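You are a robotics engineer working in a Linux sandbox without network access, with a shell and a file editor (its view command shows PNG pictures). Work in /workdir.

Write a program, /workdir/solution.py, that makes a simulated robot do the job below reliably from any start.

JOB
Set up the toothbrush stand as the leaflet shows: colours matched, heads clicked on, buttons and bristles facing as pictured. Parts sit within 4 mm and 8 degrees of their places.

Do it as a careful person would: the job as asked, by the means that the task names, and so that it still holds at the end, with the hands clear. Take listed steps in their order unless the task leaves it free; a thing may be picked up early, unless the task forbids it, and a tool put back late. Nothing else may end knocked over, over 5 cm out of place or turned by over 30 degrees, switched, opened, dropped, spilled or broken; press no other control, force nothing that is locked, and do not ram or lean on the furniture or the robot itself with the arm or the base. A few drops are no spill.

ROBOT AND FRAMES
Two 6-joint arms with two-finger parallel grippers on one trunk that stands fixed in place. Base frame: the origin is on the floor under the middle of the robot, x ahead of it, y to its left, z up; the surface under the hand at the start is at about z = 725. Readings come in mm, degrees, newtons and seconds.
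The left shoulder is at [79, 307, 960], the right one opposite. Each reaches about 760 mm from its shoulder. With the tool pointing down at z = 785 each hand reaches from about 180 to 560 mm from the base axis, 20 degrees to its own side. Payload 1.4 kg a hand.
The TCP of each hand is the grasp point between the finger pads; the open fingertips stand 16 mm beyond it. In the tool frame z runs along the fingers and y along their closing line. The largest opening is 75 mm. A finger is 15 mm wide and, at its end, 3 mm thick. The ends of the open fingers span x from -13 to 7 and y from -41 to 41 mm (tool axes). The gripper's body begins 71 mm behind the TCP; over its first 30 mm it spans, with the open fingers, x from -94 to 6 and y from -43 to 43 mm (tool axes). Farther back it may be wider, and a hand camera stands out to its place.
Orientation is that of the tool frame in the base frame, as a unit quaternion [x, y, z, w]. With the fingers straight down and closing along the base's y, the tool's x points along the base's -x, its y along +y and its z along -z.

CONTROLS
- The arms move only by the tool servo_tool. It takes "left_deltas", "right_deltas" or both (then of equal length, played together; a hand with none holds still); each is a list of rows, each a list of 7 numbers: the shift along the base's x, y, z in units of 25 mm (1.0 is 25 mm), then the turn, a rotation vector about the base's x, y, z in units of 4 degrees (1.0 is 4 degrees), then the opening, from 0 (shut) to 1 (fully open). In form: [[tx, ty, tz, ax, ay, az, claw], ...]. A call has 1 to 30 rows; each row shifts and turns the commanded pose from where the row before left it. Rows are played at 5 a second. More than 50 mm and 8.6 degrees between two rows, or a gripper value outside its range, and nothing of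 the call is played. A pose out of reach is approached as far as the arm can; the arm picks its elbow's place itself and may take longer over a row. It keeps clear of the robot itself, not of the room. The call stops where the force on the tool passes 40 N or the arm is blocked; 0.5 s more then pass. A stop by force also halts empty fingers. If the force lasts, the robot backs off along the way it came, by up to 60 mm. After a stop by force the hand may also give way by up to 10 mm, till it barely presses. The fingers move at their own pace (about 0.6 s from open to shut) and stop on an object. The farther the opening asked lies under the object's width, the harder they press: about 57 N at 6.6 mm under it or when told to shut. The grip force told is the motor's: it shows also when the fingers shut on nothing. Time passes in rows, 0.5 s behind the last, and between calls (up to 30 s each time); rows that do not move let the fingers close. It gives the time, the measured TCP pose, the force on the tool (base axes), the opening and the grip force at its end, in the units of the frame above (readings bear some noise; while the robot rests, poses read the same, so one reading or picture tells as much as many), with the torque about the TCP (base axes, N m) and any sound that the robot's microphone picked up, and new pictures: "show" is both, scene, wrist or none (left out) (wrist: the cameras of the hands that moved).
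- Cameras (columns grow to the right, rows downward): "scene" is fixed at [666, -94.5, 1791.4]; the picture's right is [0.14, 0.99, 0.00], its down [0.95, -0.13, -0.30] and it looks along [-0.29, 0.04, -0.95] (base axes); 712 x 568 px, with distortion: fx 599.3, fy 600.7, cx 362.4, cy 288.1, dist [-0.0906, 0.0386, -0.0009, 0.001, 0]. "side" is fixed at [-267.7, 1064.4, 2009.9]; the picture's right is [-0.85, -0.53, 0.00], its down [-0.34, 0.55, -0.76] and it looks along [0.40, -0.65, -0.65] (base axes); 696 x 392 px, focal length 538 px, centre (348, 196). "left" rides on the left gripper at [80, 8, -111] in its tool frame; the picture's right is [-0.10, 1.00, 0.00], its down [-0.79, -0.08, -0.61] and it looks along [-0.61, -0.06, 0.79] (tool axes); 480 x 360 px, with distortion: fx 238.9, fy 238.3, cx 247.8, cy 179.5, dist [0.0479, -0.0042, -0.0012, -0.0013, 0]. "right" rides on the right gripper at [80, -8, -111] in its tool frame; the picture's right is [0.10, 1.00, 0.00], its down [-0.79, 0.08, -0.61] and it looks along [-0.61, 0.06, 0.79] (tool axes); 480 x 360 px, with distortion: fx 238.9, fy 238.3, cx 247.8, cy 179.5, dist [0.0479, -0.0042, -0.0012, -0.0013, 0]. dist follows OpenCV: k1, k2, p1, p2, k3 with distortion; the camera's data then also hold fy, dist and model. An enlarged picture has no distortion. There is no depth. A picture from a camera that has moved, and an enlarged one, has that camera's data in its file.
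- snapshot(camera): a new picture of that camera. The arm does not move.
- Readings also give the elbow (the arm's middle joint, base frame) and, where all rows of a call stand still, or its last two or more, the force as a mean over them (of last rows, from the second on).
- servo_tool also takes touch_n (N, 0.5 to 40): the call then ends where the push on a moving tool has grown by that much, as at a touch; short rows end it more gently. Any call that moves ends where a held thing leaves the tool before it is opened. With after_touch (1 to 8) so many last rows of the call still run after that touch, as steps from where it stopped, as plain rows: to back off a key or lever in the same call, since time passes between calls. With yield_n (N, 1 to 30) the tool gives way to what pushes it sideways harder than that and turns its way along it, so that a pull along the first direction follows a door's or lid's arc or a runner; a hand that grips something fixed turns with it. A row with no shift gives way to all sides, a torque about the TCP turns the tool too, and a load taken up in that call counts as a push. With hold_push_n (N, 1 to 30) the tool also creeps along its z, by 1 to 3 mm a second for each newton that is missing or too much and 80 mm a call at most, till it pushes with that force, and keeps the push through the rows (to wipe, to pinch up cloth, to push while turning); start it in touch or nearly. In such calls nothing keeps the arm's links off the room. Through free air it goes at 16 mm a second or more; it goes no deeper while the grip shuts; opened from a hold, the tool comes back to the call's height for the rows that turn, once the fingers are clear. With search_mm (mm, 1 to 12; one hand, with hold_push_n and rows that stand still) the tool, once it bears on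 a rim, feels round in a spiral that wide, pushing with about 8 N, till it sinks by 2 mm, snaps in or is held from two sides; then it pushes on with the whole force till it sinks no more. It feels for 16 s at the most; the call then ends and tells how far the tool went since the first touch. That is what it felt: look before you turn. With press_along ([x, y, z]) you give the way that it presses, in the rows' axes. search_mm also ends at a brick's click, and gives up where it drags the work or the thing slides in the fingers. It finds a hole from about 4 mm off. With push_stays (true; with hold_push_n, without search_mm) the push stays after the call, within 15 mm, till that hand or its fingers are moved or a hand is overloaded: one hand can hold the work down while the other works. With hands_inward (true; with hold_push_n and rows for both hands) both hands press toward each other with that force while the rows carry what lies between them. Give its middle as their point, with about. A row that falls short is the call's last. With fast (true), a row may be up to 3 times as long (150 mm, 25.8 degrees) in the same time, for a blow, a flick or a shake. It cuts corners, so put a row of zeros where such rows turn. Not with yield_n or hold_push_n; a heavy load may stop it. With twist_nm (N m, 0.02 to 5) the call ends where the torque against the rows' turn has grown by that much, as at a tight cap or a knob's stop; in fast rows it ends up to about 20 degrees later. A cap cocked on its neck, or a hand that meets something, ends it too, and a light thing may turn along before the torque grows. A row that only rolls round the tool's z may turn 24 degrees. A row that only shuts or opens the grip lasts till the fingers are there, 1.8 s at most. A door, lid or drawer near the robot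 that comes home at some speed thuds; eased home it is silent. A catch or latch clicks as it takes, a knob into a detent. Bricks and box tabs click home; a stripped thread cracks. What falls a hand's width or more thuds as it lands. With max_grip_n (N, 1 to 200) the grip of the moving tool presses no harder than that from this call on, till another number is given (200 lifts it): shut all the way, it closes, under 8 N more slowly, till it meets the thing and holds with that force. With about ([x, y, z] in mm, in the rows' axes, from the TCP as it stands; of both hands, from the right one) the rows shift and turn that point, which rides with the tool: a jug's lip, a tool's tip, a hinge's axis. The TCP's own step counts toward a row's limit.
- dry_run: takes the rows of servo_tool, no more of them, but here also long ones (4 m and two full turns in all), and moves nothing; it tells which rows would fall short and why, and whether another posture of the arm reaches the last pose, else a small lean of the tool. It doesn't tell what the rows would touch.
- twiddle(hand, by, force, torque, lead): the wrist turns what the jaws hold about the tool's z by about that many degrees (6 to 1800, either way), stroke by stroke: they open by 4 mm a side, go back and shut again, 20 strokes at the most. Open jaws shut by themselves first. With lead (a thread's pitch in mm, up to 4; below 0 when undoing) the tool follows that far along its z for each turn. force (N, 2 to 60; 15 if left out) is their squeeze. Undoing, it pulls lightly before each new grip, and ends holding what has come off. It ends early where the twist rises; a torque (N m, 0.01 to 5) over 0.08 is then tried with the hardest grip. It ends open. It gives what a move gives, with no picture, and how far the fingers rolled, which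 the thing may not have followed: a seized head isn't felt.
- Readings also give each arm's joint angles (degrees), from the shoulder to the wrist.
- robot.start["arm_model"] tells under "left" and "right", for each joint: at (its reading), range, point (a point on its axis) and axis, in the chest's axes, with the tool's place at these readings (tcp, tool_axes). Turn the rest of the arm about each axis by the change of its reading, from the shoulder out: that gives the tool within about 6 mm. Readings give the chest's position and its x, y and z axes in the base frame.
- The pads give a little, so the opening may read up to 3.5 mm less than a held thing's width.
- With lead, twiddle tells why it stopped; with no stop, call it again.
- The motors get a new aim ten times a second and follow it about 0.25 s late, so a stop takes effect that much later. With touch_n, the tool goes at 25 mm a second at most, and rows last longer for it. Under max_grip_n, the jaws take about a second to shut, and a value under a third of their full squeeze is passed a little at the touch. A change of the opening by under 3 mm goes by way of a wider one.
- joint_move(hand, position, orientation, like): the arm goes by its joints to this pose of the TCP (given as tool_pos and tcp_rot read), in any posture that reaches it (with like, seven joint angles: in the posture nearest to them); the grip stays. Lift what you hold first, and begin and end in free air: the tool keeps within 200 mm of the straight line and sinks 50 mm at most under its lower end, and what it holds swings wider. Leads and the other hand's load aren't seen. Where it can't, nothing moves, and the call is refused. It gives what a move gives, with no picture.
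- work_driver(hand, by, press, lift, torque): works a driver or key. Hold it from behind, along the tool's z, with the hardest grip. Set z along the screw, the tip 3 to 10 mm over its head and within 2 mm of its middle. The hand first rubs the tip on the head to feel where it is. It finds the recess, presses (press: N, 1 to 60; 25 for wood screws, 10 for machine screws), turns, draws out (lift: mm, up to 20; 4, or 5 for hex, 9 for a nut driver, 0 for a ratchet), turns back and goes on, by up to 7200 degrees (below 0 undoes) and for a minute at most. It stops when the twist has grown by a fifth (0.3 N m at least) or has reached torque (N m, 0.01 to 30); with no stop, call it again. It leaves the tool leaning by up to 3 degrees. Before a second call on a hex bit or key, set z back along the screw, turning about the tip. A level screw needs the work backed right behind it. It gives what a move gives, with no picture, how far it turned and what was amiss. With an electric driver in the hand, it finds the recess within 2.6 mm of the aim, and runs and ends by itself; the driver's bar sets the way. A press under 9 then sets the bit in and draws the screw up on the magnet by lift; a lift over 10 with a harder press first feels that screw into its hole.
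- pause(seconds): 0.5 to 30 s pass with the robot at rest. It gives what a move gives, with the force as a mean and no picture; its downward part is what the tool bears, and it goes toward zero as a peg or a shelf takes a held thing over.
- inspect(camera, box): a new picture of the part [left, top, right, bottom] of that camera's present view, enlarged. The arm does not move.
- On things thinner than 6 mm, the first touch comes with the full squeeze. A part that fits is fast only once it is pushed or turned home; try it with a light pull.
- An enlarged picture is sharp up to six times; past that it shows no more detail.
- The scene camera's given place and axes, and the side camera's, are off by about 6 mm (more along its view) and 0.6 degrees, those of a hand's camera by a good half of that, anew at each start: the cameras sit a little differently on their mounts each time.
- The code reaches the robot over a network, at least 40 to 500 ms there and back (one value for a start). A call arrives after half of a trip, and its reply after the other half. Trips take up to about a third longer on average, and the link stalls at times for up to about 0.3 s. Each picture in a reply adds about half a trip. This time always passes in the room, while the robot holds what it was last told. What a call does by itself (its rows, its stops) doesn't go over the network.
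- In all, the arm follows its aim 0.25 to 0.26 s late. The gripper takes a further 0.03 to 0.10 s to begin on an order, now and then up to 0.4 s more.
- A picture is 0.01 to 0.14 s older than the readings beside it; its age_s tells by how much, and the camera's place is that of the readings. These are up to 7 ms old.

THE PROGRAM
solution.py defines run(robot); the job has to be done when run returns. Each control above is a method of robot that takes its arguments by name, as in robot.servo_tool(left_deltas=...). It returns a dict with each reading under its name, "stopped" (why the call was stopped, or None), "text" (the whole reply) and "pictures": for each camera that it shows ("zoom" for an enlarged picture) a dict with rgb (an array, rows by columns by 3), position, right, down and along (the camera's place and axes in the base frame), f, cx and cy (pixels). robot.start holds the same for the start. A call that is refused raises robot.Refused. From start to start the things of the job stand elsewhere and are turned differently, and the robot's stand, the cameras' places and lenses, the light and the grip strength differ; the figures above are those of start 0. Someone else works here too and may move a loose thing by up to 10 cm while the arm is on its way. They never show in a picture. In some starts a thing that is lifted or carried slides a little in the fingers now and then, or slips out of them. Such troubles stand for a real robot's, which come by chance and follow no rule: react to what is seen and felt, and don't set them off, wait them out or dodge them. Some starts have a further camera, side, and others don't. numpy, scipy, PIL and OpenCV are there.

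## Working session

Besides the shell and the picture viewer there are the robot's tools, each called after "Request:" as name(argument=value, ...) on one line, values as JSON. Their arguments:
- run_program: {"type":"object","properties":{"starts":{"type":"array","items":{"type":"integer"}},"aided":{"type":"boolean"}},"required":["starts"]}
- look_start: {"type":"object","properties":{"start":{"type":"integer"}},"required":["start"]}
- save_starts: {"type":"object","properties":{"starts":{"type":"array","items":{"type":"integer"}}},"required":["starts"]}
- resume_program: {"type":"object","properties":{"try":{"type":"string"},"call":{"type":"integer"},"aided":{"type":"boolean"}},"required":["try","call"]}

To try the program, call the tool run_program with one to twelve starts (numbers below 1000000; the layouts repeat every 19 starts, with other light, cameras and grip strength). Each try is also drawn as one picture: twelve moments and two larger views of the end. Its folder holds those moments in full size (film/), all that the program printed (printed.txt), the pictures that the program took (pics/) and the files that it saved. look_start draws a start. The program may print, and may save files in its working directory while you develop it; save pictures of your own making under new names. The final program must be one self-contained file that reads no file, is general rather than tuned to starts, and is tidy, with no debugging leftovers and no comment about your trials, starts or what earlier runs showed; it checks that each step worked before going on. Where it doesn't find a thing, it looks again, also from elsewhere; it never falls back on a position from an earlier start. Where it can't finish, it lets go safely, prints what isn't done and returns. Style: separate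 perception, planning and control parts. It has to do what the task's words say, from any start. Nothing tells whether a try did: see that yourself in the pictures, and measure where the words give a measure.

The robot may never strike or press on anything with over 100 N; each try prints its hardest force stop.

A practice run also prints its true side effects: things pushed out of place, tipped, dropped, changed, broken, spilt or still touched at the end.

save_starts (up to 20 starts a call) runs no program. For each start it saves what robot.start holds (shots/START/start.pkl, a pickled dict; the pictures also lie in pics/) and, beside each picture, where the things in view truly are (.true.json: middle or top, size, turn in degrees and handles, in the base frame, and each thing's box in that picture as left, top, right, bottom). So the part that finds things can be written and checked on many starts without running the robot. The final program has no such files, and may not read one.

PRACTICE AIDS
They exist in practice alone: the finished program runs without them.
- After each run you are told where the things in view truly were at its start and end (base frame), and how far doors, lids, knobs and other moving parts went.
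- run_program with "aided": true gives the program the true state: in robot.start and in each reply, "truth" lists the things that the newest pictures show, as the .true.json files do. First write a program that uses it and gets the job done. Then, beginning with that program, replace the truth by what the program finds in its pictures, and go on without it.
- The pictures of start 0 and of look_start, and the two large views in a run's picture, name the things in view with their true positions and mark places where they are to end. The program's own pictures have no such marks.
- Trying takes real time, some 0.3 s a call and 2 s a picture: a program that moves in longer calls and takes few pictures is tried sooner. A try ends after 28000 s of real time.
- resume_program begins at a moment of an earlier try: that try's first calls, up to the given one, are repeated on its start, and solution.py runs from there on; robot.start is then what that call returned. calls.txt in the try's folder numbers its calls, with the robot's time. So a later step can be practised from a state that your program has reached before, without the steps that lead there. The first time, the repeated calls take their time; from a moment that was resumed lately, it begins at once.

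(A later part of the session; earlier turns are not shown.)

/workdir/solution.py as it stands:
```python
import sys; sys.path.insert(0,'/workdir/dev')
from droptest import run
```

```bash
cd /workdir; cat src/50_scene.py
```

```text
# =====================================================================
# Perception, part 3: the scene. Known things are followed from picture to
# picture; unknown and missing ones are searched for by their colour.
# =====================================================================

# For each kind of thing: its solids, the colour to search for, and the yaws that look different.
KINDS = {
    'stand': (stand_solids, 'slate', 360), 'rack': (rack_solids, 'sky', 180), 'holder': (holder_solids, 'white', 180),
    'beaker': (beaker_solids, 'yellow', 0), 'handle': (handle_solids, None, 0),
    'dispenser': (dispenser_solids, 'teal', 0), 'ring': (ring_solids, None, 0), 'head': (head_solids, None, 0),
    'leaflet': (leaflet_solids, None, 0),
}
FLOORS = {'stand': STAND_FLOOR, 'rack': RACK_FLOOR, 'holder': HOLDER_FLOOR}
FRONTS = ('handle', 'head')                                 # the last solid of these marks the front
LYING = {'handle': 91, 'dispenser': 90, 'beaker': 93, 'ring': 90, 'head': 91}       # the lean of a fallen part
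PLAN_X, PLAN_Y = np.arange(100, 1000, 5.0), np.arange(-700, 700, 5.0)


class Thing(Node):
    def __init__(self, kind, label=None):
        solids, key, self.yaws = KINDS[kind]
        super().__init__(kind if label is None else f'{label} {kind}', np.eye(4),
                         solids=solids(label) if label in COLOURS else solids())
        self.kind, self.label = kind, label
        self.round, self.radius = kind in LYING and kind not in FRONTS, self.solids[0].points[:, 0].max()
        self.known, self.faced = False, kind not in FRONTS
        self.seen = self.missed = 0             # the last pictures that showed it, and that should have
        self.clues, self.refuted = [], []       # the last pictures in which it was found anew; finds that proved false
        self.glimpsed = False                   # found anew, but from one side only: it may stand or lie
        points = np.vstack([solid.points for solid in self.solids])
        self.box = np.array([points.min(0), points.max(0)])
        self.middle = np.array([0, 0, self.box[1, 2] / 2])
        self.plain = {'handle': self.solids[:-1], 'head': plain_head_solids()}.get(kind, self.solids)
        self.patches = [solid for solid in self.solids if solid.colour == (key or label) and solid.traced]
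        if kind == 'head':
            self.patches = [Solid('blue', self.solids[-1].points), Solid('tufts', points[points[:, 1] > -7.2])]
        elif kind == 'dispenser':
            self.patches.append(Solid('tube', points))

    @property
    def shape(self):
        """The solids to look for; the button or bristles are left out while the front is unknown."""
        return self.solids if self.faced else self.plain

    @property
    def lost(self):
        return not self.known or self.missed > self.seen

    def question(self, count):
        """From now on it counts as lost, unless a picture after this one shows it."""
        self.missed = max(self.missed, count + 0.5)

    @property
    def lying(self):
        return lean_of(self.pose) > 45

    def placed(self):
        pose = self.pose
        return [(solid, pose) for solid in self.shape]

    def level_doubt(self, pose, deviation):
        """A covariance in the thing's own axes at this pose, from deviations in base axes about its middle."""
        return carried(deviation, frame(pose[:3, :3].T, self.middle))

    def slack(self):
        """The covariance of how far it may have been nudged, or have slid in the fingers, unnoticed."""
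        if isinstance(self.parent, Hand):
            return carried(np.array([3, 1, 4, 2 * DEG, 6 * DEG, 2 * DEG]), inverse(self.local)) \
                + np.diag(spread(0, 2, 0, 4) ** 2)
        if self.lying:
            return self.level_doubt(self.pose, spread(6, 4, 5, 6)) + np.diag(spread(0, 0, 0, 20) ** 2)
        return np.diag((spread(6, 0.3, 0.3, 4) if self.parent is None else spread(1, 2, 2, 8)) ** 2)

    def span(self, low=0.0, high=np.inf):
        """The corners of a box around the part of the thing between two heights."""
        box = self.box.clip((-np.inf, -np.inf, low), (np.inf, np.inf, high))
        return apply(self.pose, np.array(list(itertools.product(*box.T))))

    def surroundings(self):
        """The corners of a box that holds the thing whichever way it is turned."""
        return apply(self.pose, self.middle[None]) + CORNERS * (np.ptp(self.box, axis=0).max() / 2 + 5)


class Clue:
    """A view together with what was known when it was taken, so that guesses can be tried on it later."""

    def __init__(self, view, camera_doubt, others):
        self.view, self.camera, self.doubt, self.others = view, view.camera.pose, camera_doubt, others

    def match(self, thing, pose, doubt):
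        pose = inverse(self.camera) @ pose
        carry = adjoint(inverse(pose))
        return Match(self.view, thing.plain, pose, carry @ self.doubt @ carry.T + doubt, self.others)

    def side(self, pose):
        """The direction from which it shows a thing at this pose."""
        return unit(self.camera[:3, 3] - pose[:3, 3])

    def scale(self, pose):
        return self.view.focal / norm(self.camera[:3, 3] - pose[:3, 3])


class Scene:
    def __init__(self, start):
        self.belief, self.hands, self.cameras, self.mounts = Belief(), {}, {}, {}
        for name in HANDS:
            self.hands[name] = self.belief.add(Hand(name, self._reading(start, name)), Hand.DEVIATION)
        for name, picture in start['pictures'].items():
            pose, hand = picture_pose(picture), self.hands.get(name)
            if hand:
                self.mounts[name] = pose = inverse(hand.reading) @ pose
            deviation = spread(2.2, 4.6, 0.3, 0.3) if hand else spread(5, 10, 0.6, 0.6)
            self.cameras[name] = self.belief.add(Node(name, pose, hand), deviation)
        labels = {'handle': COLOURS, 'ring': COLOURS, 'head': ('first', 'second', 'third')}
        things = [Thing(kind, label) for kind in KINDS for label in labels.get(kind, [None])]
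        self.things = {thing.name: self.belief.add(thing, np.zeros(6)) for thing in things}
        self.lenses, self.samples = dict(start['pictures']), {name: [] for name in self.cameras}
        self.wood, self.count, self.edges = {}, 0, None
        self.plan = np.zeros((3, len(PLAN_X), len(PLAN_Y)), np.float32)
        self.read(start)

    @staticmethod
    def _reading(reply, name):
        return frame(Rotation.from_quat(reply[f'{name}_tcp_rot']).as_matrix(), reply[f'{name}_tool_pos'])

    def read(self, reply):
        for name, hand in self.hands.items():
            if f'{name}_tool_pos' in reply:
                hand.take_reading(self._reading(reply, name), self.belief)
                hand.opening = reply[f'{name}_width']

    def known(self, *kinds):
        return [thing for thing in self.things.values() if thing.known and (not kinds or thing.kind in kinds)]

    def see(self, name, picture, enlarged=False, search=True):
        """Takes in one picture of the named camera."""
        hand = self.hands.get(name)
        if hand:
            hand.take_reading(picture_pose(picture) @ inverse(self.mounts[name]), self.belief)
        if not enlarged and len(self.samples[name]) < 5:
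            self.samples[name].append(picture)
            self.wood[name] = wood_colour(self.samples[name])
        if self.wood.get(name) is None:
            return None
        self.count += 1
        view = View(picture, self.cameras[name], self.wood[name])
        if hand and hand.held is None and not enlarged:
            self._see_fingers(view, hand)
        for thing in self._in_view(view):
            self._follow(view, thing)
        for thing in self.things.values():
            if search and (thing.lost or thing.glimpsed) and thing.parent is None:
                self._search(view, thing)
            if thing.kind == 'head' and not thing.lost:
                self._see_tufts(view, thing)
            elif not thing.faced and thing.seen == self.count:
                self._find_button(view, thing)
        if not enlarged and not self.things['leaflet'].known:
            self._map(view)
        return view

    def solids(self, *but):
        """The solids of the arms and the known things with their poses, but for those of the given nodes."""
        return [item for node in (*self.hands.values(), *self.known()) if node not in but for item in node.placed()]

    def clear_share(self, name, camera, points, placed):
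        """The share of the points that the named camera would see from this pose, past the given solids."""
        back, lens = inverse(camera), self.lenses[name]
        seen = apply(back, points)
        pixels = (lens['cx'], lens['cy']) + lens['f'] * seen[:, :2] / seen[:, 2:].clip(1, None)
        inside = ((pixels > 20) & (pixels < np.array(lens['rgb'].shape[1::-1]) - 20)).all(1) & (seen[:, 2] > 20)
        if not inside.any():
            return 0.0
        return np.mean(inside & (first_hits(unit(seen), [(solid, back @ pose) for solid, pose in placed])[0] > norm(seen)))

    # ----- following known things -----

    def _others(self, view, *but):
        back = inverse(view.camera.pose)
        return [(solid, back @ pose) for solid, pose in self.solids(*but)]

    def _in_view(self, view):
        """The known things in the picture, the clearest first."""
        back, weights = inverse(view.camera.pose), {}
        for thing in self.known():
            outline = Outline(view, thing.shape, back @ thing.pose, [])
            if len(outline):
                outline = Outline(view, thing.shape, back @ thing.pose, self._others(view, thing))
                weights[thing] = len(outline) * (0.3 if thing.kind in ('head', 'ring', 'holder') else 1)
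        return sorted((thing for thing in weights if weights[thing]), key=weights.get, reverse=True)

    def _see_fingers(self, view, hand):
        pose, jacobian = self.belief.relative(hand, view.camera)
        doubt = self.belief.doubt(hand, view.camera)
        match = Match(view, hand.fingers(), pose, doubt + np.diag(spread(0.3, 0.3, 0.1, 0.1) ** 2), [])
        if match.count > 20 and match.support > 0.7 and match.surprise < 25:
            self.belief.update(jacobian, *match.blurred(spread(0.4, 0.4, 0.5, 0.5)))

    def _follow(self, view, thing):
        """Matches a thing where it is expected and, if that fits badly, as if it or its base had been nudged."""
        self.belief.loosen(thing, thing.slack() / 3600)
        pose, jacobian = self.belief.relative(thing, view.camera)
        doubt, others = self.belief.doubt(thing, view.camera), self._others(view, thing)
        match = Match(view, thing.shape, pose, doubt, others)
        if match.count < 12:
            return
        nudges, root = [(thing, thing.slack())], thing.root
        if isinstance(root, Hand):
            nudges.append((thing, 9 * thing.slack()))
        elif root is not thing and root.seen < self.count:
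            nudges.append((root, root.slack()))
        for node, slack in nudges:
            if match.support < 0.8 or match.surprise > 25:
                carry = adjoint(inverse(thing.pose) @ node.pose)
                wider = Match(view, thing.shape, pose, doubt + carry @ slack @ carry.T, others)
                better = wider.found.sum() > (0.9 if match.surprise > 25 else 1.25) * match.found.sum()
                if better and wider.count >= 30 and wider.support > 0.78 and wider.surprise < 25:
                    self.belief.loosen(node, slack)
                    match = wider
                    break
        if match.surprise < 25 and match.support > (0.6 if match.certain else 0.75):
            self.belief.update(jacobian, *match.blurred(spread(0.15, 0.15, 0.08, self._yaw_blur(view, thing, match))))
            if match.count >= 20:
                thing.seen = self.count
        elif match.count >= 20 and match.filled < 0.3:
            thing.missed = self.count

    @staticmethod
    def _yaw_blur(view, thing, match):
        """An outline tells which way a button faces only if that is seen in full, and never which way bristles do."""
        if thing.kind != 'handle':
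            return 40.0 if thing.kind == 'head' else 0.08
        pose, button = inverse(view.camera.pose) @ thing.pose, thing.solids[-1]
        facing = unit(inverse(pose)[:3, 3] - button.centre)[1] < -0.47
        shown = match.found[match.outline.owner == len(thing.solids) - 1].sum()
        return 1.0 if facing and shown >= 10 and view.contains(view.project(apply(pose, button.points))).all() else 40.0

    def _turn(self, thing, yaw, deviation):
        self.belief.hang(thing, thing.parent, turn('z', yaw))
        self.belief.loosen(thing, spread(0, 0, 0, deviation))
        thing.faced = True

    def _find_button(self, view, handle):
        """Turns a handle so that its button lies where the picture shows it."""
        yaws = np.arange(0, 360, 5)
        poses = inverse(view.camera.pose) @ handle.pose @ turn('z', yaws)
        spots = apply(poses, np.array([[0, -handle.radius, BUTTON_Z]]))[:, 0]
        rays, pixels = unit(spots), view.project(spots)
        size = view.focal * 10 / spots[:, 2] * (rays * poses[:, :3, 1]).sum(1)
        hidden = first_hits(rays, self._others(view, handle))[0] < norm(spots) - 3
        evidence = sample(view.share['white'], pixels) * ((size > 3) & view.contains(pixels) & ~hidden)
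        mean = np.sum(evidence ** 4 * np.exp(1j * yaws * DEG))
        if (evidence > 0.6).sum() >= 3 and abs(mean) > 0.9 * np.sum(evidence ** 4):
            self._turn(handle, np.angle(mean) / DEG, 10)

    def _see_tufts(self, view, head):
        """Takes in which way a head faces, if the picture shows its bristles large and in full."""
        pose = inverse(view.camera.pose) @ head.pose
        spots = apply(pose, DISC_Z * UP + 8 * CORNERS)
        if not (20 < spots[:, 2].min() < view.focal / 2.3 and view.contains(view.project(spots)).all()) or (
                first_hits(unit(spots), self._others(view, head))[0] < norm(spots) - 10).any():
            return
        tufts = Tufts(view, pose)
        if tufts.likeness < 0.88 or tufts.deviation > 15:
            return
        doubt = self.belief.doubt(head, view.camera)[5, 5] / DEG ** 2
        if not head.faced or tufts.yaw ** 2 > 6 * (doubt + tufts.deviation ** 2):
            self._turn(head, tufts.yaw, tufts.deviation + 2)
        elif tufts.deviation < 5:
            self.belief.pin(head, view.camera, pose @ turn('z', tufts.yaw), spread(1e3, 1e3, 1e3, tufts.deviation))

    # ----- searching -----

    def floor_at(self, point, thing):
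        """The height of what a thing at this point stands on."""
        for plate_ in self.known(*FLOORS):
            local = apply(inverse(plate_.pose), np.array([point]))[0]
            if thing.kind not in FLOORS and (np.abs(local[:2]) < plate_.solids[0].points[:, :2].max(0)).all():
                return TABLE_Z + FLOORS[plate_.kind]
        return TABLE_Z

    def _guesses(self, view, thing, patch, attitudes, blob):
        """Poses, in one of the attitudes, in which a patch of the thing would lie at the blob; each with its fit."""
        camera, moments = view.camera.pose, cv2.moments(blob)
        ray = camera[:3, :3] @ view.rays(np.array([moments['m10'], moments['m01']]) / moments['m00'])
        if ray[2] > -0.1:
            return []
        centres, floor = apply(attitudes, patch.centre[None])[:, 0], TABLE_Z
        for _ in range(2):
            points = camera[:3, 3] + np.outer(floor + centres[:, 2] - camera[2, 3], ray / ray[2])
            floor = self.floor_at(points.mean(0), thing)
        poses = frame(position=points - centres) @ attitudes
        seen = inverse(camera) @ poses
        fits = view.stems(seen) if patch.colour == 'blue' else view.overlaps(patch, seen, blob)
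        peaks = ndimage.maximum_filter1d(fits, 9, mode='wrap')
        return [(fit, pose) for fit, peak, pose in zip(fits, peaks, poses) if fit == peak > 0.3]

    def _plausible(self, view, thing, pose):
        """Whether a thing can be there: on the table, and not inside another one."""
        if not (PLAN_X[0] < pose[0, 3] < PLAN_X[-1] and PLAN_Y[0] < pose[1, 3] < PLAN_Y[-1]):
            return False
        if any(norm(pose[:3, 3] - false[:3, 3]) < 15 for false in thing.refuted):
            return False
        middle = apply(pose, thing.solids[0].centre[None])
        for other in self.known():
            local = apply(inverse(other.pose), middle)[0]
            if other is not thing and other.kind != 'holder' and not other.lost and any(
                    (solid.planes[:, :3] @ local + solid.planes[:, 3]).max() < 0 for solid in other.solids):
                return False
        if thing.seen and self.edges is not None:
            return self.inland(middle[0]) > -20
        angles = np.linspace(0, 2 * np.pi, 16, endpoint=False)
        size = np.abs(thing.solids[0].points[:, :2]).max(0) + (30 if thing.kind == 'handle' else 10)
        around = np.c_[np.c_[np.cos(angles), np.sin(angles)] * size * 1.3, np.zeros(16)]
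        pixels = view.project(apply(inverse(view.camera.pose) @ pose, around))
        return sample(view.share['wood'] + view.share['sky'], pixels).mean() > 0.3

    def _candidates(self, view, thing, others):
        """Likely poses. A part that was seen before may have fallen over since."""
        attitudes = [turn('z', np.arange(0, 360 if thing.kind == 'head' else max(thing.yaws, 1), 6))]
        if thing.seen and thing.kind in LYING:
            fallen = turn('z', np.arange(0, 360, 6)) @ shift(z=thing.radius) @ turn('x', LYING[thing.kind])
            attitudes.append(np.vstack([fallen @ turn('z', roll) for roll in ((90, 180, 270) if thing.kind == 'head' else (0,))]))
        poses = []
        for patch in thing.patches if thing.seen else [patch for patch in thing.patches[:2] if thing.kind != 'head']:
            like = ('dark', 'bristle', patch.colour, *MIXTURES.get(patch.colour, ())) if thing.seen else ()
            known = [(solid, pose) for solid, pose in others if solid.colour in like
                     or (solid.colour == 'dark' and solid.radius < 75 and view.camera.parent)]
            blobs = view.blobs(patch.colour, cv2.dilate(view.mask(known), np.ones((7, 7), np.uint8)))
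            for each in attitudes:
                guesses = [guess for blob in blobs for guess in self._guesses(view, thing, patch, each, blob)]
                ranked = (pose for _, pose in sorted(guesses, key=lambda guess: -guess[0]))
                poses += itertools.islice((pose for pose in ranked if self._plausible(view, thing, pose)), 4)
        return poses

    def _search(self, view, thing):
        """Takes the pose that fits best in this view and in the last ones that showed the thing."""
        clue, options = Clue(view, self.belief.doubt(view.camera, None), self._others(view, thing)), []
        for pose in self._candidates(view, thing, clue.others) + ([] if thing.lost else [thing.pose]):
            doubt = thing.level_doubt(pose, spread(10, 3, 4, 8) if lean_of(pose) > 45 else
                                      spread(14, 3 if thing.kind == 'handle' else 0.2, 0.1, 6))
            match = clue.match(thing, pose, doubt)
            if match.count >= (14 if thing.kind == 'ring' else 45) and match.support > 0.78 and match.filled > 0.6:
                earlier = [each.match(thing, pose @ from_twist(match.twist), doubt / 3) for each in thing.clues]
                worth = match.length + sum(max(each.length, 0) for each in earlier)
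                options.append((worth * (0.95 if lean_of(pose) > 45 else 1), pose, doubt, match, earlier))
        if not options:
            return
        _, pose, doubt, match, earlier = max(options, key=lambda option: option[0])
        self.belief.reset(thing, None, pose, doubt)
        self.belief.update(self.belief.relative(thing, view.camera)[1], match.information, match.pull)
        confirmed = match.count >= 40 and any(each.count >= 40 and each.support > 0.75 and old.side(pose) @ clue.side(pose) < 0.87
                                              for each, old in zip(earlier, thing.clues))
        thing.glimpsed = thing.seen > 0 and thing.kind in LYING and not confirmed
        rivals = [old for old in thing.clues if old.side(pose) @ clue.side(pose) > 0.97]
        clues = [old for old in thing.clues if old not in rivals] + [max([clue] + rivals, key=lambda each: each.scale(pose))]
        thing.clues = clues[-3:] if thing.glimpsed else []
        thing.known, thing.seen, thing.faced = True, self.count, thing.kind not in FRONTS
        if thing.kind == 'rack':
            self._find_heads(view, thing)

    def _find_heads(self, view, rack):
        """Turns the rack so that its heads stand where the picture shows them."""
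        heads = [thing for thing in self.things.values() if thing.kind == 'head']
        places = [shift(x, RACK_Y, RACK_FLOOR) for x in RACK_X]
        axis = np.vstack([apply(place, np.array([(0, 0, z) for z in range(25, 70, 5)])) for place in places])
        pixels = view.project(apply(inverse(view.camera.pose) @ rack.pose @ turn('z', [0, 180]), axis))
        shown = sample(view.share['bristle'], pixels).mean(1)
        if abs(shown[0] - shown[1]) < 0.25 and any(head.parent is rack or not head.seen for head in heads):
            rack.known = False
            return
        self.belief.hang(rack, None, turn('z', 180 * shown.argmax()))
        for head, place in zip(heads, places):
            if not head.seen:
                self.belief.reset(head, rack, place, spread(0.4, 0.3, 0.6, 3))
                head.known, head.faced, head.seen = True, True, self.count

    def settle(self, thing):
        """Takes in that a thing stands or lies flat on what is under it, unless it lies across an edge."""
        pose = thing.pose
        if not thing.lying:
            rest = shift(*pose[:2, 3], self.floor_at(pose[:3, 3], thing)) @ turn('z', yaw_of(pose))
            return self.belief.pin(thing, None, rest, spread(1e3, 0.2, 0.2, 1e3))
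        floors = {self.floor_at(point, thing) for point in thing.span()}
        rest = shift(*pose[:2, 3], min(floors) + thing.radius) @ laid_flat(pose, LYING[thing.kind])
        offset, rotation = gap_between(pose, rest)
        if len(floors) == 1 and abs(offset[2]) < 7 and norm(rotation) < 7:
            self.belief.pin(thing, None, rest, spread(1e3, 0.4, 1, 1e3), frame(pose[:3, :3].T))

    # ----- the table and the leaflet -----

    def _map(self, view):
        """Adds the picture to a plan of the table's plane: how often seen, as wood and as white."""
        points = np.stack(np.broadcast_arrays(PLAN_X[:, None], PLAN_Y, TABLE_Z), -1)
        seen = apply(inverse(view.camera.pose), points)
        pixels = view.project(seen).clip(-1, 2000)
        hidden = cv2.dilate(view.mask(self._others(view)), np.ones((5, 5), np.uint8))
        doubt = self.belief.doubt(view.camera, None)
        blur = np.trace(doubt[:3, :3]) + np.trace(doubt[3:5, 3:5]) * (norm(seen) ** 2 / (view.camera.pose[2, 3] - TABLE_Z)) ** 2
        weight = (seen[..., 2] > 50) * view.contains(pixels) * (sample(hidden, pixels) == 0) * 100 / (100 + blur)
        self.plan += weight * np.stack([np.ones_like(weight), *(sample(view.share[c], pixels) for c in ('wood', 'white'))])

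    def find_table(self):
        """The table is the hull of the largest wooden patch."""
        wood = ndimage.binary_opening(self.plan[1] > 0.7 * (self.plan[0] + 0.05), iterations=3)
        patches, count = ndimage.label(wood)
        if count:
            i, j = np.nonzero(patches == 1 + np.bincount(patches[wood] - 1).argmax())
            self.edges = ConvexHull(np.c_[PLAN_X[i], PLAN_Y[j]]).equations

    def inland(self, points):
        """How far points lie inside the table's edges."""
        return -(points[..., :2] @ self.edges[:, :2].T + self.edges[:, 2]).max(-1)

    def find_leaflet(self):
        """The leaflet's lower edge has white behind it, and wood before it and at both ends."""
        wood, white = self.plan[1:] / (self.plan[0] + 0.05)
        grid = np.stack(np.broadcast_arrays(np.arange(-55, 56)[:, None] * 5.0, np.arange(-55, 56) * 5.0, 0.0), -1)
        best = 0
        for yaw in range(0, 360, 3):
            x, y = np.moveaxis(apply(turn('z', -yaw), grid)[..., :2], -1, 0)
            behind, before = (np.abs(x) < 205) & (0 < y) & (y < 50), (np.abs(x) < 205) & (-30 < y) & (y < 0)
            ends = (np.abs(np.abs(x) - 230) < 15) & (-10 < y) & (y < 25)
            score = sum(cv2.filter2D(image, -1, (part / part.sum()).astype(np.float32), borderType=cv2.BORDER_CONSTANT)
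                        for image, part in ((white - wood, behind), (wood - white, before), (wood - white, ends)))
            if score.max() > best:
                best, (i, j) = score.max(), np.unravel_index(score.argmax(), score.shape)
                pose = shift(PLAN_X[i], PLAN_Y[j], TABLE_Z) @ turn('z', yaw)
        if best > 1.4:
            self.belief.reset(self.things['leaflet'], None, pose, np.zeros(6))
            self.things['leaflet'].known = True
        return best
```

```bash
cd /workdir; cat src/62_transfer.py src/70_driver.py
```

```text
# =====================================================================
# Planning, part 2: which hand takes a part how, and where it sets it down.
# =====================================================================

RELAY = 3.0                                 # the cost of setting a part down on the way and taking it anew
TWIST = 2.0                                 # the cost of gripping it anew in its seat to turn it
LIFT = 26.0                                 # frees a part from its cup or peg
AS_IT_IS = np.where(HEADINGS == 0, 0, np.inf)[:, None, None]       # the costs of a grasp that can't be turned
PULL = 70.0                                 # how far a ring beyond the hands' grasp is drawn in


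class Place:
    """Where a thing is set down: a pose in a base's frame (None: the room), entered from depth above it."""

    def __init__(self, base, local, depth=0.0):
        self.base, self.local, self.depth = base, local, depth

    @property
    def pose(self):
        """On a handle, the front lies midway between the handle's and the stand's."""
        if self.base is None:
            return self.local
        off = yaw_of(self.base.local) if self.base.kind == 'handle' and self.base.parent else 0
        return self.base.pose @ turn('z', -off / 2) @ self.local

    def turned(self, yaw):
        return Place(self.base, self.local @ turn('z', yaw), self.depth)


def leaflet_steps(things):
    """The leaflet's steps in their order, each as the seats of its parts."""
    def socket(colour):
        return Place(things['stand'], shift(SOCKET_X[colour], 0, STAND_FLOOR), SOCKET_TOP - STAND_FLOOR)

    def neck(colour, z):
        return Place(things[f'{colour} handle'], shift(z=z), HANDLE_TOP - z)

    heads = [thing for thing in things.values() if thing.kind == 'head']
    return [{things[f'{colour} handle']: socket(colour) for colour in COLOURS},
            {things[f'{colour} ring']: neck(colour, SHOULDER_Z) for colour in COLOURS},
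            {head: neck(colour, NECK_Z) for head, colour in zip(heads, COLOURS)},
            {things['dispenser']: socket('white')},
            {things['beaker']: Place(things['stand'], shift(PEG_X, 0, STAND_FLOOR), PEG_TOP - STAND_FLOOR)}]


def turned_costs(costs):
    """From the costs of grasps on a thing, those on the same thing turned by each of the headings."""
    return np.stack([np.roll(costs, -step, 0) for step in range(len(HEADINGS))])


def cheapest(options):
    return min(options, key=lambda option: option[0])


class Transfer:
    """The ways to bring a part to its seat: at once, or by a free spot on the table. With no seat the part is
    only put aside, away from the points that are to be kept clear."""

    def __init__(self, scene, thing, seat, keep_clear=np.zeros((0, 3))):
        self.scene, self.thing, self.seat, self.keep_clear = scene, thing, seat, keep_clear
        self.spaces = {name: Space(scene, name, thing, scene.hands[OTHER[name]]) for name in HANDS}
        self.grasps, self.own = grasps(thing.kind), grasp_costs(thing.kind, thing.faced)
        riders = [(solid, inverse(thing.pose) @ pose) for rider in scene.known()
                  if rider.parent is thing for solid, pose in rider.placed()]
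        if riders:
            gaps = hand_gaps(cloud_of(riders), self.grasps.reshape(-1, 4, 4), GRIPS[thing.kind][1])
            self.own = self.own + crowding(gaps).reshape(self.own.shape)

    def _costs(self, name, place, tools, own=0.0, checked=True):
        """Costs of tool poses in the part's frame while it is at a place."""
        space, tools, rise = self.spaces[name], place.pose @ tools, max(place.depth + 8, LIFT)
        if not checked:
            return own + reach_costs(space.hand, tools, rise)
        return space.costs(tools, GRIPS[self.thing.kind][1], rise, own + np.zeros(tools.shape[:-2]))

    def _seat_costs(self):
        if self.seat is None:
            return dict.fromkeys(HANDS, self.own)
        costs = {name: self._costs(name, self.seat, self.grasps, self.own) for name in HANDS}
        return {name: each.min(0) + np.zeros(each.shape) if self.thing.round else each for name, each in costs.items()}

    def _onward(self, spot, checked):
        """By the yaw at which the part stands on a spot: the cost of bringing it to its seat from there."""
        usable = np.where(np.isfinite(self.own).any(0), 0, np.inf)
        there = {name: self._costs(name, spot, self.grasps, usable, checked) for name in HANDS}
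        direct = np.min([(turned_costs(there[name]) + self._seat_costs[name]).min((1, 2, 3)) for name in HANDS], 0)
        again = np.min([(turned_costs(there[name]) + self.own).min((1, 2, 3)) for name in HANDS], 0)
        return np.minimum(direct, again + 2 * RELAY + min(costs.min() for costs in self._seat_costs.values()))

    def _spots(self, radius):
        """Points on the table with room around them, each with the cost of its narrowness and distance."""
        points = np.array([(x, y, TABLE_Z) for x in range(240, 640, 45) for y in range(-450, 451, 45)])
        taken = np.vstack([self.spaces['left'].points, self.keep_clear])
        room = np.minimum(KDTree(taken[:, :2]).query(points[:, :2])[0], self.scene.inland(points))
        costs = np.square(np.maximum(1 - (room - radius) / 90, 0)) + norm(points - self.thing.pose[:3, 3]) / 1000
        return [(point, cost) for point, gap, cost in zip(points, room - radius, costs) if gap > 30]

    def _best(self, tools, sources):
        """Cost, hand, grasp and place, from the costs of taking the part by tool poses turned through the headings."""
        def choice(place, onward, extra, checked=True):
            options = []
            for name, source in sources.items():
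                usable = np.where(np.isfinite(source).any(0), 0, np.inf)
                total = turned_costs(self._costs(name, place, tools, usable, checked)) + source
                total += onward[:, None, None, None] + extra
                step, *index = np.unravel_index(total.argmin(), total.shape)
                options.append((total.min(), name, tools[tuple(index)], place.turned(HEADINGS[step])))
            return cheapest(options)

        best = (np.inf, None, None, None)
        if self.seat is not None:
            right = (HEADINGS == 0) | self.thing.round | (not self.thing.faced)
            best = choice(self.seat, np.where(right, 0, TWIST + np.abs(wrap(HEADINGS)) / 90), 0)
        relay = RELAY * (1 if self.thing.round or self.seat is None else 2)
        if best[0] > relay + min(source.min() for source in sources.values()) + 0.6:
            spots = [(Place(None, shift(*point)), relay + narrow) for point, narrow in self._spots(self.thing.radius)]
            spots = [(choice(spot, self._onward(spot, False), extra, False)[0], spot, extra) for spot, extra in spots]
            for hope, spot, extra in sorted(spots, key=lambda item: item[0])[:12]:
                if hope < best[0] - 0.3:
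                    best = cheapest([best, choice(spot, self._onward(spot, True), extra)])
        return best

    def sources(self):
        here = Place(None, self.thing.pose)
        return {name: self._costs(name, here, self.grasps, self.own) for name in HANDS}

    def taking(self):
        """For a part at rest: cost, hand, and the tool's pose in the part's frame."""
        if not self.thing.lying:
            return self._best(self.grasps, self.sources())[:3]
        tools = lying_grasps(self.thing)
        own = own_costs(self.thing.kind, self.thing.faced, all_round(tools))[0]
        own += 3 * np.abs((self.thing.pose @ tools)[..., 2, 1])
        sources = {name: self._costs(name, Place(None, self.thing.pose), tools, own)[0] for name in HANDS}
        options = [(costs.min() + 6 * RELAY, name, tools[0, costs.argmin()]) for name, costs in sources.items()]
        raising = np.isfinite(np.minimum(*sources.values())) & (tools[0, :, 2, 2] < -0.1)
        if raising.any():
            sources = {name: AS_IT_IS + costs[raising] for name, costs in sources.items()}
            options.append(self._best(all_round(tools[:, raising]), sources)[:3])
        return cheapest(options)

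    def setting(self):
        """For a part in the hand: cost and place."""
        cost, _, _, place = self._best(all_round(inverse(self.thing.local)), {self.thing.parent.name: AS_IT_IS})
        return cost, place

    def laying(self):
        """For a fallen part in the hand: cost and place to lay it with its top toward a hand, for a better grasp."""
        thing, space = self.thing, self.spaces[self.thing.parent.name]
        lying = turn('z', -np.arctan2(thing.pose[1, 2], thing.pose[0, 2]) / DEG) @ laid_flat(thing.pose, LYING[thing.kind])
        options = [(np.inf, None)]
        for point, narrow in self._spots(thing.radius):
            poses = shift(*point + thing.radius * UP) @ turn('z', HEADINGS) @ lying @ shift(*-thing.middle)
            room = np.min([distances(space.points, solid, poses) for solid in thing.solids]
                          + [self.scene.inland(apply(poses, thing.box)).min(1) - 10], axis=0)
            outward = poses[:, :3, 2] @ np.transpose([unit((point - base) * (1, 1, 0)) for base in ARM_BASE.values()])
            wish = (3 * outward + [abs(norm((point - base)[:2]) - 420) / 60 for base in ARM_BASE.values()]).min(1)
            costs = space.costs(poses @ inverse(thing.local), GRIPS[thing.kind][1], LIFT, wish + narrow + crowding(room - 10))
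            options.append((costs.min(), Place(None, poses[costs.argmin()])))
        return cheapest(options)

    def neighbour(self):
        """The nearest loose part that may be in the hands' way, if any."""
        loose = {other: norm(other.pose[:2, 3] - self.thing.pose[:2, 3]) for other in self.scene.known(*LYING)
                 if other is not self.thing and other.parent is None and other.kind != 'ring'}
        return min((other for other in loose if loose[other] < 130), key=loose.get, default=None)

    def twisting(self):
        """For a part in its seat: cost, hand and grasp to turn it toward its front, and how far that goes."""
        wanted, options = yaw_of(inverse(self.thing.pose) @ self.seat.pose), []
        usable = np.where(np.isfinite(self.own).any(0), 0, np.inf)
        for name in HANDS:
            worst = there = self._costs(name, Place(None, self.thing.pose), self.grasps, usable)
            for step in range(1, int(abs(wanted) / 10) + 2):
                worst = np.maximum(worst, np.roll(there, -step if wanted > 0 else step, 0))
                angle = np.clip(wanted, -10 * step, 10 * step)
                total = worst + self.own + (TWIST + abs(wanted - angle) / 30 if angle != wanted else 0)
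                options.append((total.min(), name, self.grasps.reshape(-1, 4, 4)[total.argmin()], angle))
        return cheapest(options)

    def drawing(self):
        """For a ring too far away to be gripped: cost, hand, the pose in which the shut fingertips rest in its
        hole, and the way to draw it."""
        options, top = [], self.thing.pose[:3, 3] + 7 * UP
        for name, space in self.spaces.items():
            inward = unit((ARM_BASE[name] - top) * (1, 1, 0))
            heading, tilt, roll = np.reshape(np.meshgrid((-15, 0, 15), range(20, 70, 4), (-90, 0, 90)), (3, -1))
            tools = tool_pose(top, heading + np.arctan2(-inward[1], -inward[0]) / DEG, tilt) @ turn('z', roll)
            tools = tools @ shift(-1, 0, -14)
            costs = np.max([space.costs(moved(tools, part * PULL * inward), SHUT, LIFT, tilt / 30) for part in (0, 0.5, 1)], 0)
            options.append((costs.min(), name, tools[costs.argmin()], PULL * inward))
        return cheapest(options)


# =====================================================================
# Control, part 1: the driver turns postures and true tool poses into rows,
# and hands every reply to the scene.
# =====================================================================

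STIFFNESS = np.array([80, 80, 80, 10, 10, 10]) * 1000.0     # of the joints, N mm per radian
FRICTION = np.array([0.06, 0.33, 0.14, 0.14, 0.1, 0.1])     # degrees by which each joint trails its aim


class Trouble(Exception):
    """A step did not go as planned."""


class Driver:
    def __init__(self, robot, scene):
        self.robot, self.scene, self.reply, self.heard = robot, scene, robot.start, ''
        self.aim = {name: hand.reading for name, hand in scene.hands.items()}
        self.goal = {name: hand.joints for name, hand in scene.hands.items()}
        self.claw = {name: hand.opening for name, hand in scene.hands.items()}
        self.heading = {name: np.zeros(6) for name in HANDS}        # which way each joint last went
        self.sag = {name: np.zeros((2, 3)) for name in HANDS}       # shift and turn that the aim must be ahead

    def _call(self, control, **arguments):
        try:
            return getattr(self.robot, control)(**arguments)
        except self.robot.Refused as refusal:
            for name in HANDS:
                self._forget_aim(name)
            raise Trouble(f'{control} was refused ({refusal})') from refusal

    def _forget_aim(self, name):
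        self.aim[name], self.goal[name] = self.scene.hands[name].reading, self.scene.hands[name].joints

    def _command(self, name, joints, force):
        """The aim that brings the motors to these angles and pushes with a force (N, base axes) at the TCP."""
        self.heading[name] = (self.heading[name] + (joints - self.goal[name]) / 0.15).clip(-1, 1)
        self.goal[name] = joints
        torques = arm_jacobian(name, joints)[:3].T @ (arm_frames(name, joints)[-1][:3, :3].T @ force)
        ahead = self.heading[name] * FRICTION + torques / STIFFNESS / DEG
        return moved(arm_frames(name, joints + ahead)[-1], *self.sag[name])

    def _rows(self, name, postures, pace, force):
        rows, claw = [], float(np.clip(self.claw[name] / OPEN, 0, 1))
        for joints in postures:
            aim = self._command(name, joints, force)
            offset, rotation = gap_between(self.aim[name], aim)
            count = int(max(norm(offset) / pace, norm(rotation) / np.clip(pace / 4, 2, 8)) + 0.999) or 1
            rows += [[*map(float, offset / count / 25), *map(float, rotation / count / 4), claw]] * count
            self.aim[name] = aim
        return rows + [[0.0] * 6 + [claw]]

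    def play(self, paths, pace=45.0, force=np.zeros(3), free=True, **options):
        """Takes one hand or both through postures, at most pace mm a row. In free air the sag is learnt."""
        rows = {name: self._rows(name, postures, pace, force) for name, postures in paths.items()}
        length, short = max(map(len, rows.values())), False
        rows = {name: part + part[-1:] * (length - len(part)) for name, part in rows.items()}
        for first in range(0, length, 30):
            deltas = {f'{name}_deltas': part[first:first + 30] for name, part in rows.items()}
            self.reply = self._call('servo_tool', **deltas, **options)
            self.scene.read(self.reply)
            self.heard += ' '.join(line for line in self.reply['text'].split('\n') if 'heard' in line)
            if self.reply['stopped'] or 'measured one' in self.reply['text'] or 'out of reach' in self.reply['text']:
                short = True
                break
        for name in paths:
            hand = self.scene.hands[name]
            if short:
                self._forget_aim(name)
            elif free:
                miss = np.array(gap_between(hand.reading, arm_frames(name, self.goal[name])[-1]))
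                self.sag[name] = (self.sag[name] + miss * (0.9 if norm(miss[0]) > 3 else 0.55)).clip(-20, 20)
        if self.reply['stopped'] or (short and first + 30 < length):
            raise Trouble(self.reply['stopped'] or 'the arm fell short of its way')

    def move(self, name, poses, pace, **options):
        """Takes the tool through true poses."""
        postures = self.scene.hands[name].joints_for(np.array(poses))
        if np.isnan(postures).any():
            raise Trouble(f'a pose is out of the {name} arm\'s reach')
        self.play({name: postures}, pace, **options)

    def grip(self, name, opening):
        self.claw[name] = opening
        self.play({name: []}, free=False)
        return self.scene.hands[name].opening

    def look(self, camera):
        self.scene.see(camera, self._call('snapshot', camera=camera)['pictures'][camera])

    def look_closely(self, camera, points, search=False):
        """An enlarged picture of these points, if the camera has them in view."""
        lens = self.scene.lenses[camera]
        seen = apply(inverse(self.scene.cameras[camera].pose), points)
        if seen[:, 2].max() < 20:
            return
        size = np.array(lens['rgb'].shape[1::-1])
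        pixels = ((lens['cx'], lens['cy']) + lens['f'] * seen[:, :2] / seen[:, 2:].clip(20, None)).clip(0, size)
        if np.ptp(pixels, axis=0).min() < 2:
            return
        half = size * np.clip((np.ptp(pixels, axis=0) / size).max() / 2 + 0.03, 1 / 12, 0.4)
        middle = ((pixels.min(0) + pixels.max(0)) / 2).clip(half, size - half)
        reply = self._call('inspect', camera=camera, box=[int(v) for v in (*(middle - half), *(middle + half))])
        self.scene.see(camera, reply['pictures']['zoom'], enlarged=True, search=search)
```

```bash
cd /workdir; cat dev/brief.sh dev/show.sh dev/use.sh; cat dev/harness.py | head -120; ls runs | tail -20
```

```text
#!/bin/bash
/workdir/dev/show.sh $1 ${2:-0} ${3:-9999} | grep -E "TROUBLE|DROP|FOUND|OVER|LOOK AT|PLAN|  set |LAY|TWIST|SLID|slid|PUT|!!|END|INSP|Trace|RESULT|DRAW|drawn" | grep -v "'heard: snap'" | cut -c1-${4:-210}
#!/bin/bash
# show.sh run from to : compact log between call numbers
awk -v a=$2 -v b=$3 '{n=substr($1,2)+0} n>=a && n<=b' /workdir/runs/$1/log.txt | grep -v "stops so far" | sed -e "s/{'centre': /{/; s/'foot_top_z': //; s/'yaw': /y/; s/'tilt': /t/; s/  */ /g; s/np.float64//g"
#!/bin/bash
# use.sh dev|final
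if [ "$1" = final ]; then cat /workdir/src/*.py > /workdir/solution.py; else printf "import sys; sys.path.insert(0,'/workdir/dev')\nfrom ${2:-tracer} import run\n" > /workdir/solution.py; fi
"Development wrapper: records calls, draws overlays, logs."
import sys; sys.path.insert(0,'/workdir/dev')
from load import *
import time,traceback,builtins
class Rec:
    def __init__(s,robot):
        s.r=robot; s.start=robot.start; s.Refused=robot.Refused; s.f=open('calls.pkl','wb'); s.n=0; s.clock=0; s.last=robot.start
        s._keep('start',{},robot.start)
    def _keep(s,name,k,r):
        q=dict(r); q['pictures']={c:dict(p,rgb=cv2.imencode('.png',p['rgb'])[1]) for c,p in (r.get('pictures') or {}).items()}
        pickle.dump((name,k,q),s.f); s.f.flush()
    def __getattr__(s,name):
        def call(**k):
            if s.clock>G.cap: raise RuntimeError('dev time cap')
            r=getattr(s.r,name)(**k); s.n+=1; s._keep(name,k,r); s.last=r; s.clock=r.get('clock',s.clock)
            if name=='servo_tool':
                extra=[l for l in r['text'].split('\n') if l.split(':')[0] not in s.start and 'allow' not in l and 'mean force' not in l and not l.startswith(('truth','stops so far'))]
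                if extra or r['stopped']: log('   !!',r['stopped'] or '',extra)
            return r
        return call
class Replay:
    class Refused(Exception): pass
    class End(BaseException): pass
    def __init__(s,folder):
        s.f=open(folder+'/calls.pkl','rb'); s.n=s.clock=0; s.start=s.last=s._next('start')
    def _next(s,name):
        try: n,k,r=pickle.load(s.f)
        except EOFError: raise s.End('end')
        if n!=name: raise s.End(f'deviates at {s.n}: {name} for {n}')
        for p in r['pictures'].values(): p['rgb']=cv2.imdecode(p['rgb'],1)
        return r
    def __getattr__(s,name):
        def call(**k): s.n+=1; s.last=s._next(name); s.clock=s.last.get('clock',s.clock); return s.last
        return call
G=types.SimpleNamespace(robot=None,file=None,matches=[],draw=True,verbose=True,cap=2000)
def log(*a):
    r=G.robot; print(f"[{r.n} {r.clock:.0f}s]",*a,file=G.file,flush=True)
def patch():
    M=S.Match; follow=S.Scene._follow; see=S.Scene.see
    class Spy(M):
        def __init__(m,view,solids,pose,doubt,others):
            M.__init__(m,view,solids,pose,doubt,others); m.pose=pose@from_twist(m.twist); G.matches.append(m)
    S.Match=Spy
    def f(sc,view,thing):
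        G.matches=[]; follow(sc,view,thing)
        ms=[m for m in G.matches if m.count]
        if ms:
            m=max(ms,key=lambda m:m.support); G.items.append((m,m.pose))
            G.notes.append(f"{(thing.label or '')[:2]}{thing.kind[:4]}:{m.count}/{m.support:.2f}/{m.surprise:.0f}"+('w' if m is not ms[0] else '')+('' if thing.seen==sc.count else ' MISS' if thing.missed==sc.count else ' -'))
    S.Scene._follow=f
    def s(sc,name,picture,enlarged=False,**k):
        G.items=[];G.notes=[]; v=see(sc,name,picture,enlarged,**k)
        if v is not None:
            pickle.dump(dict(n=G.robot.n,name=name,zoom=enlarged,wood=sc.wood[name],cam=v.camera.pose,camdoubt=sc.belief.doubt(v.camera,None),edges=sc.edges,
                things={t.name:(t.kind,t.label,t.pose,t.faced,t.parent.name if t.parent else None) for t in sc.known()},lost=[t.name for t in sc.things.values() if t.lost],
                hands={h.name:(h.errors,h.reading,h.opening) for h in sc.hands.values()}),G.views); G.views.flush()
            if G.verbose: log('      see',name,'z' if enlarged else '',' '.join(G.notes))
            if G.draw: Image.fromarray(overlay(v,G.items,1.5 if not enlarged else 1)).save(f'ov/{G.robot.n:04d}_{name}.jpg',quality=88)
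        return v
    S.Scene.see=s
def begin(robot):
    if not isinstance(robot,Replay): open('source.py','w').write(source())
    G.robot=robot if isinstance(robot,Replay) else Rec(robot); G.file=open('log.txt','w'); G.views=open('views.pkl','wb'); os.makedirs('ov',exist_ok=True); patch(); return G.robot
def true_of(thing,reply=None):
    key={'stand':'toothbrush stand','holder':'handle holder','rack':'brush head rack','dispenser':'toothpaste dispenser','beaker':'rinsing beaker','handle':'toothbrush handle','ring':'marker ring','head':'brush head'}[thing.kind]
    T=(reply or G.robot.last).get('truth') or []
    T=T['things'] if isinstance(T,dict) else T
    c=[t for t in T if t['name']==key]
    if not c: return None
    t=min(c,key=lambda t:norm(np.array(t['centre'])-apply(thing.pose,thing.middle[None])[0]))
    return {k:t[k] for k in ('centre','yaw','tilt','foot_top_z')}
013_start30
013_start36
013_start38
014_start0
015_start21
015_start30
015_start33
015_start38
016_start100
016_start101
016_start102
016_start103
017_start101
017_start104
017_start105
017_start106
018_start107
018_start108
018_start109
018_start110
```

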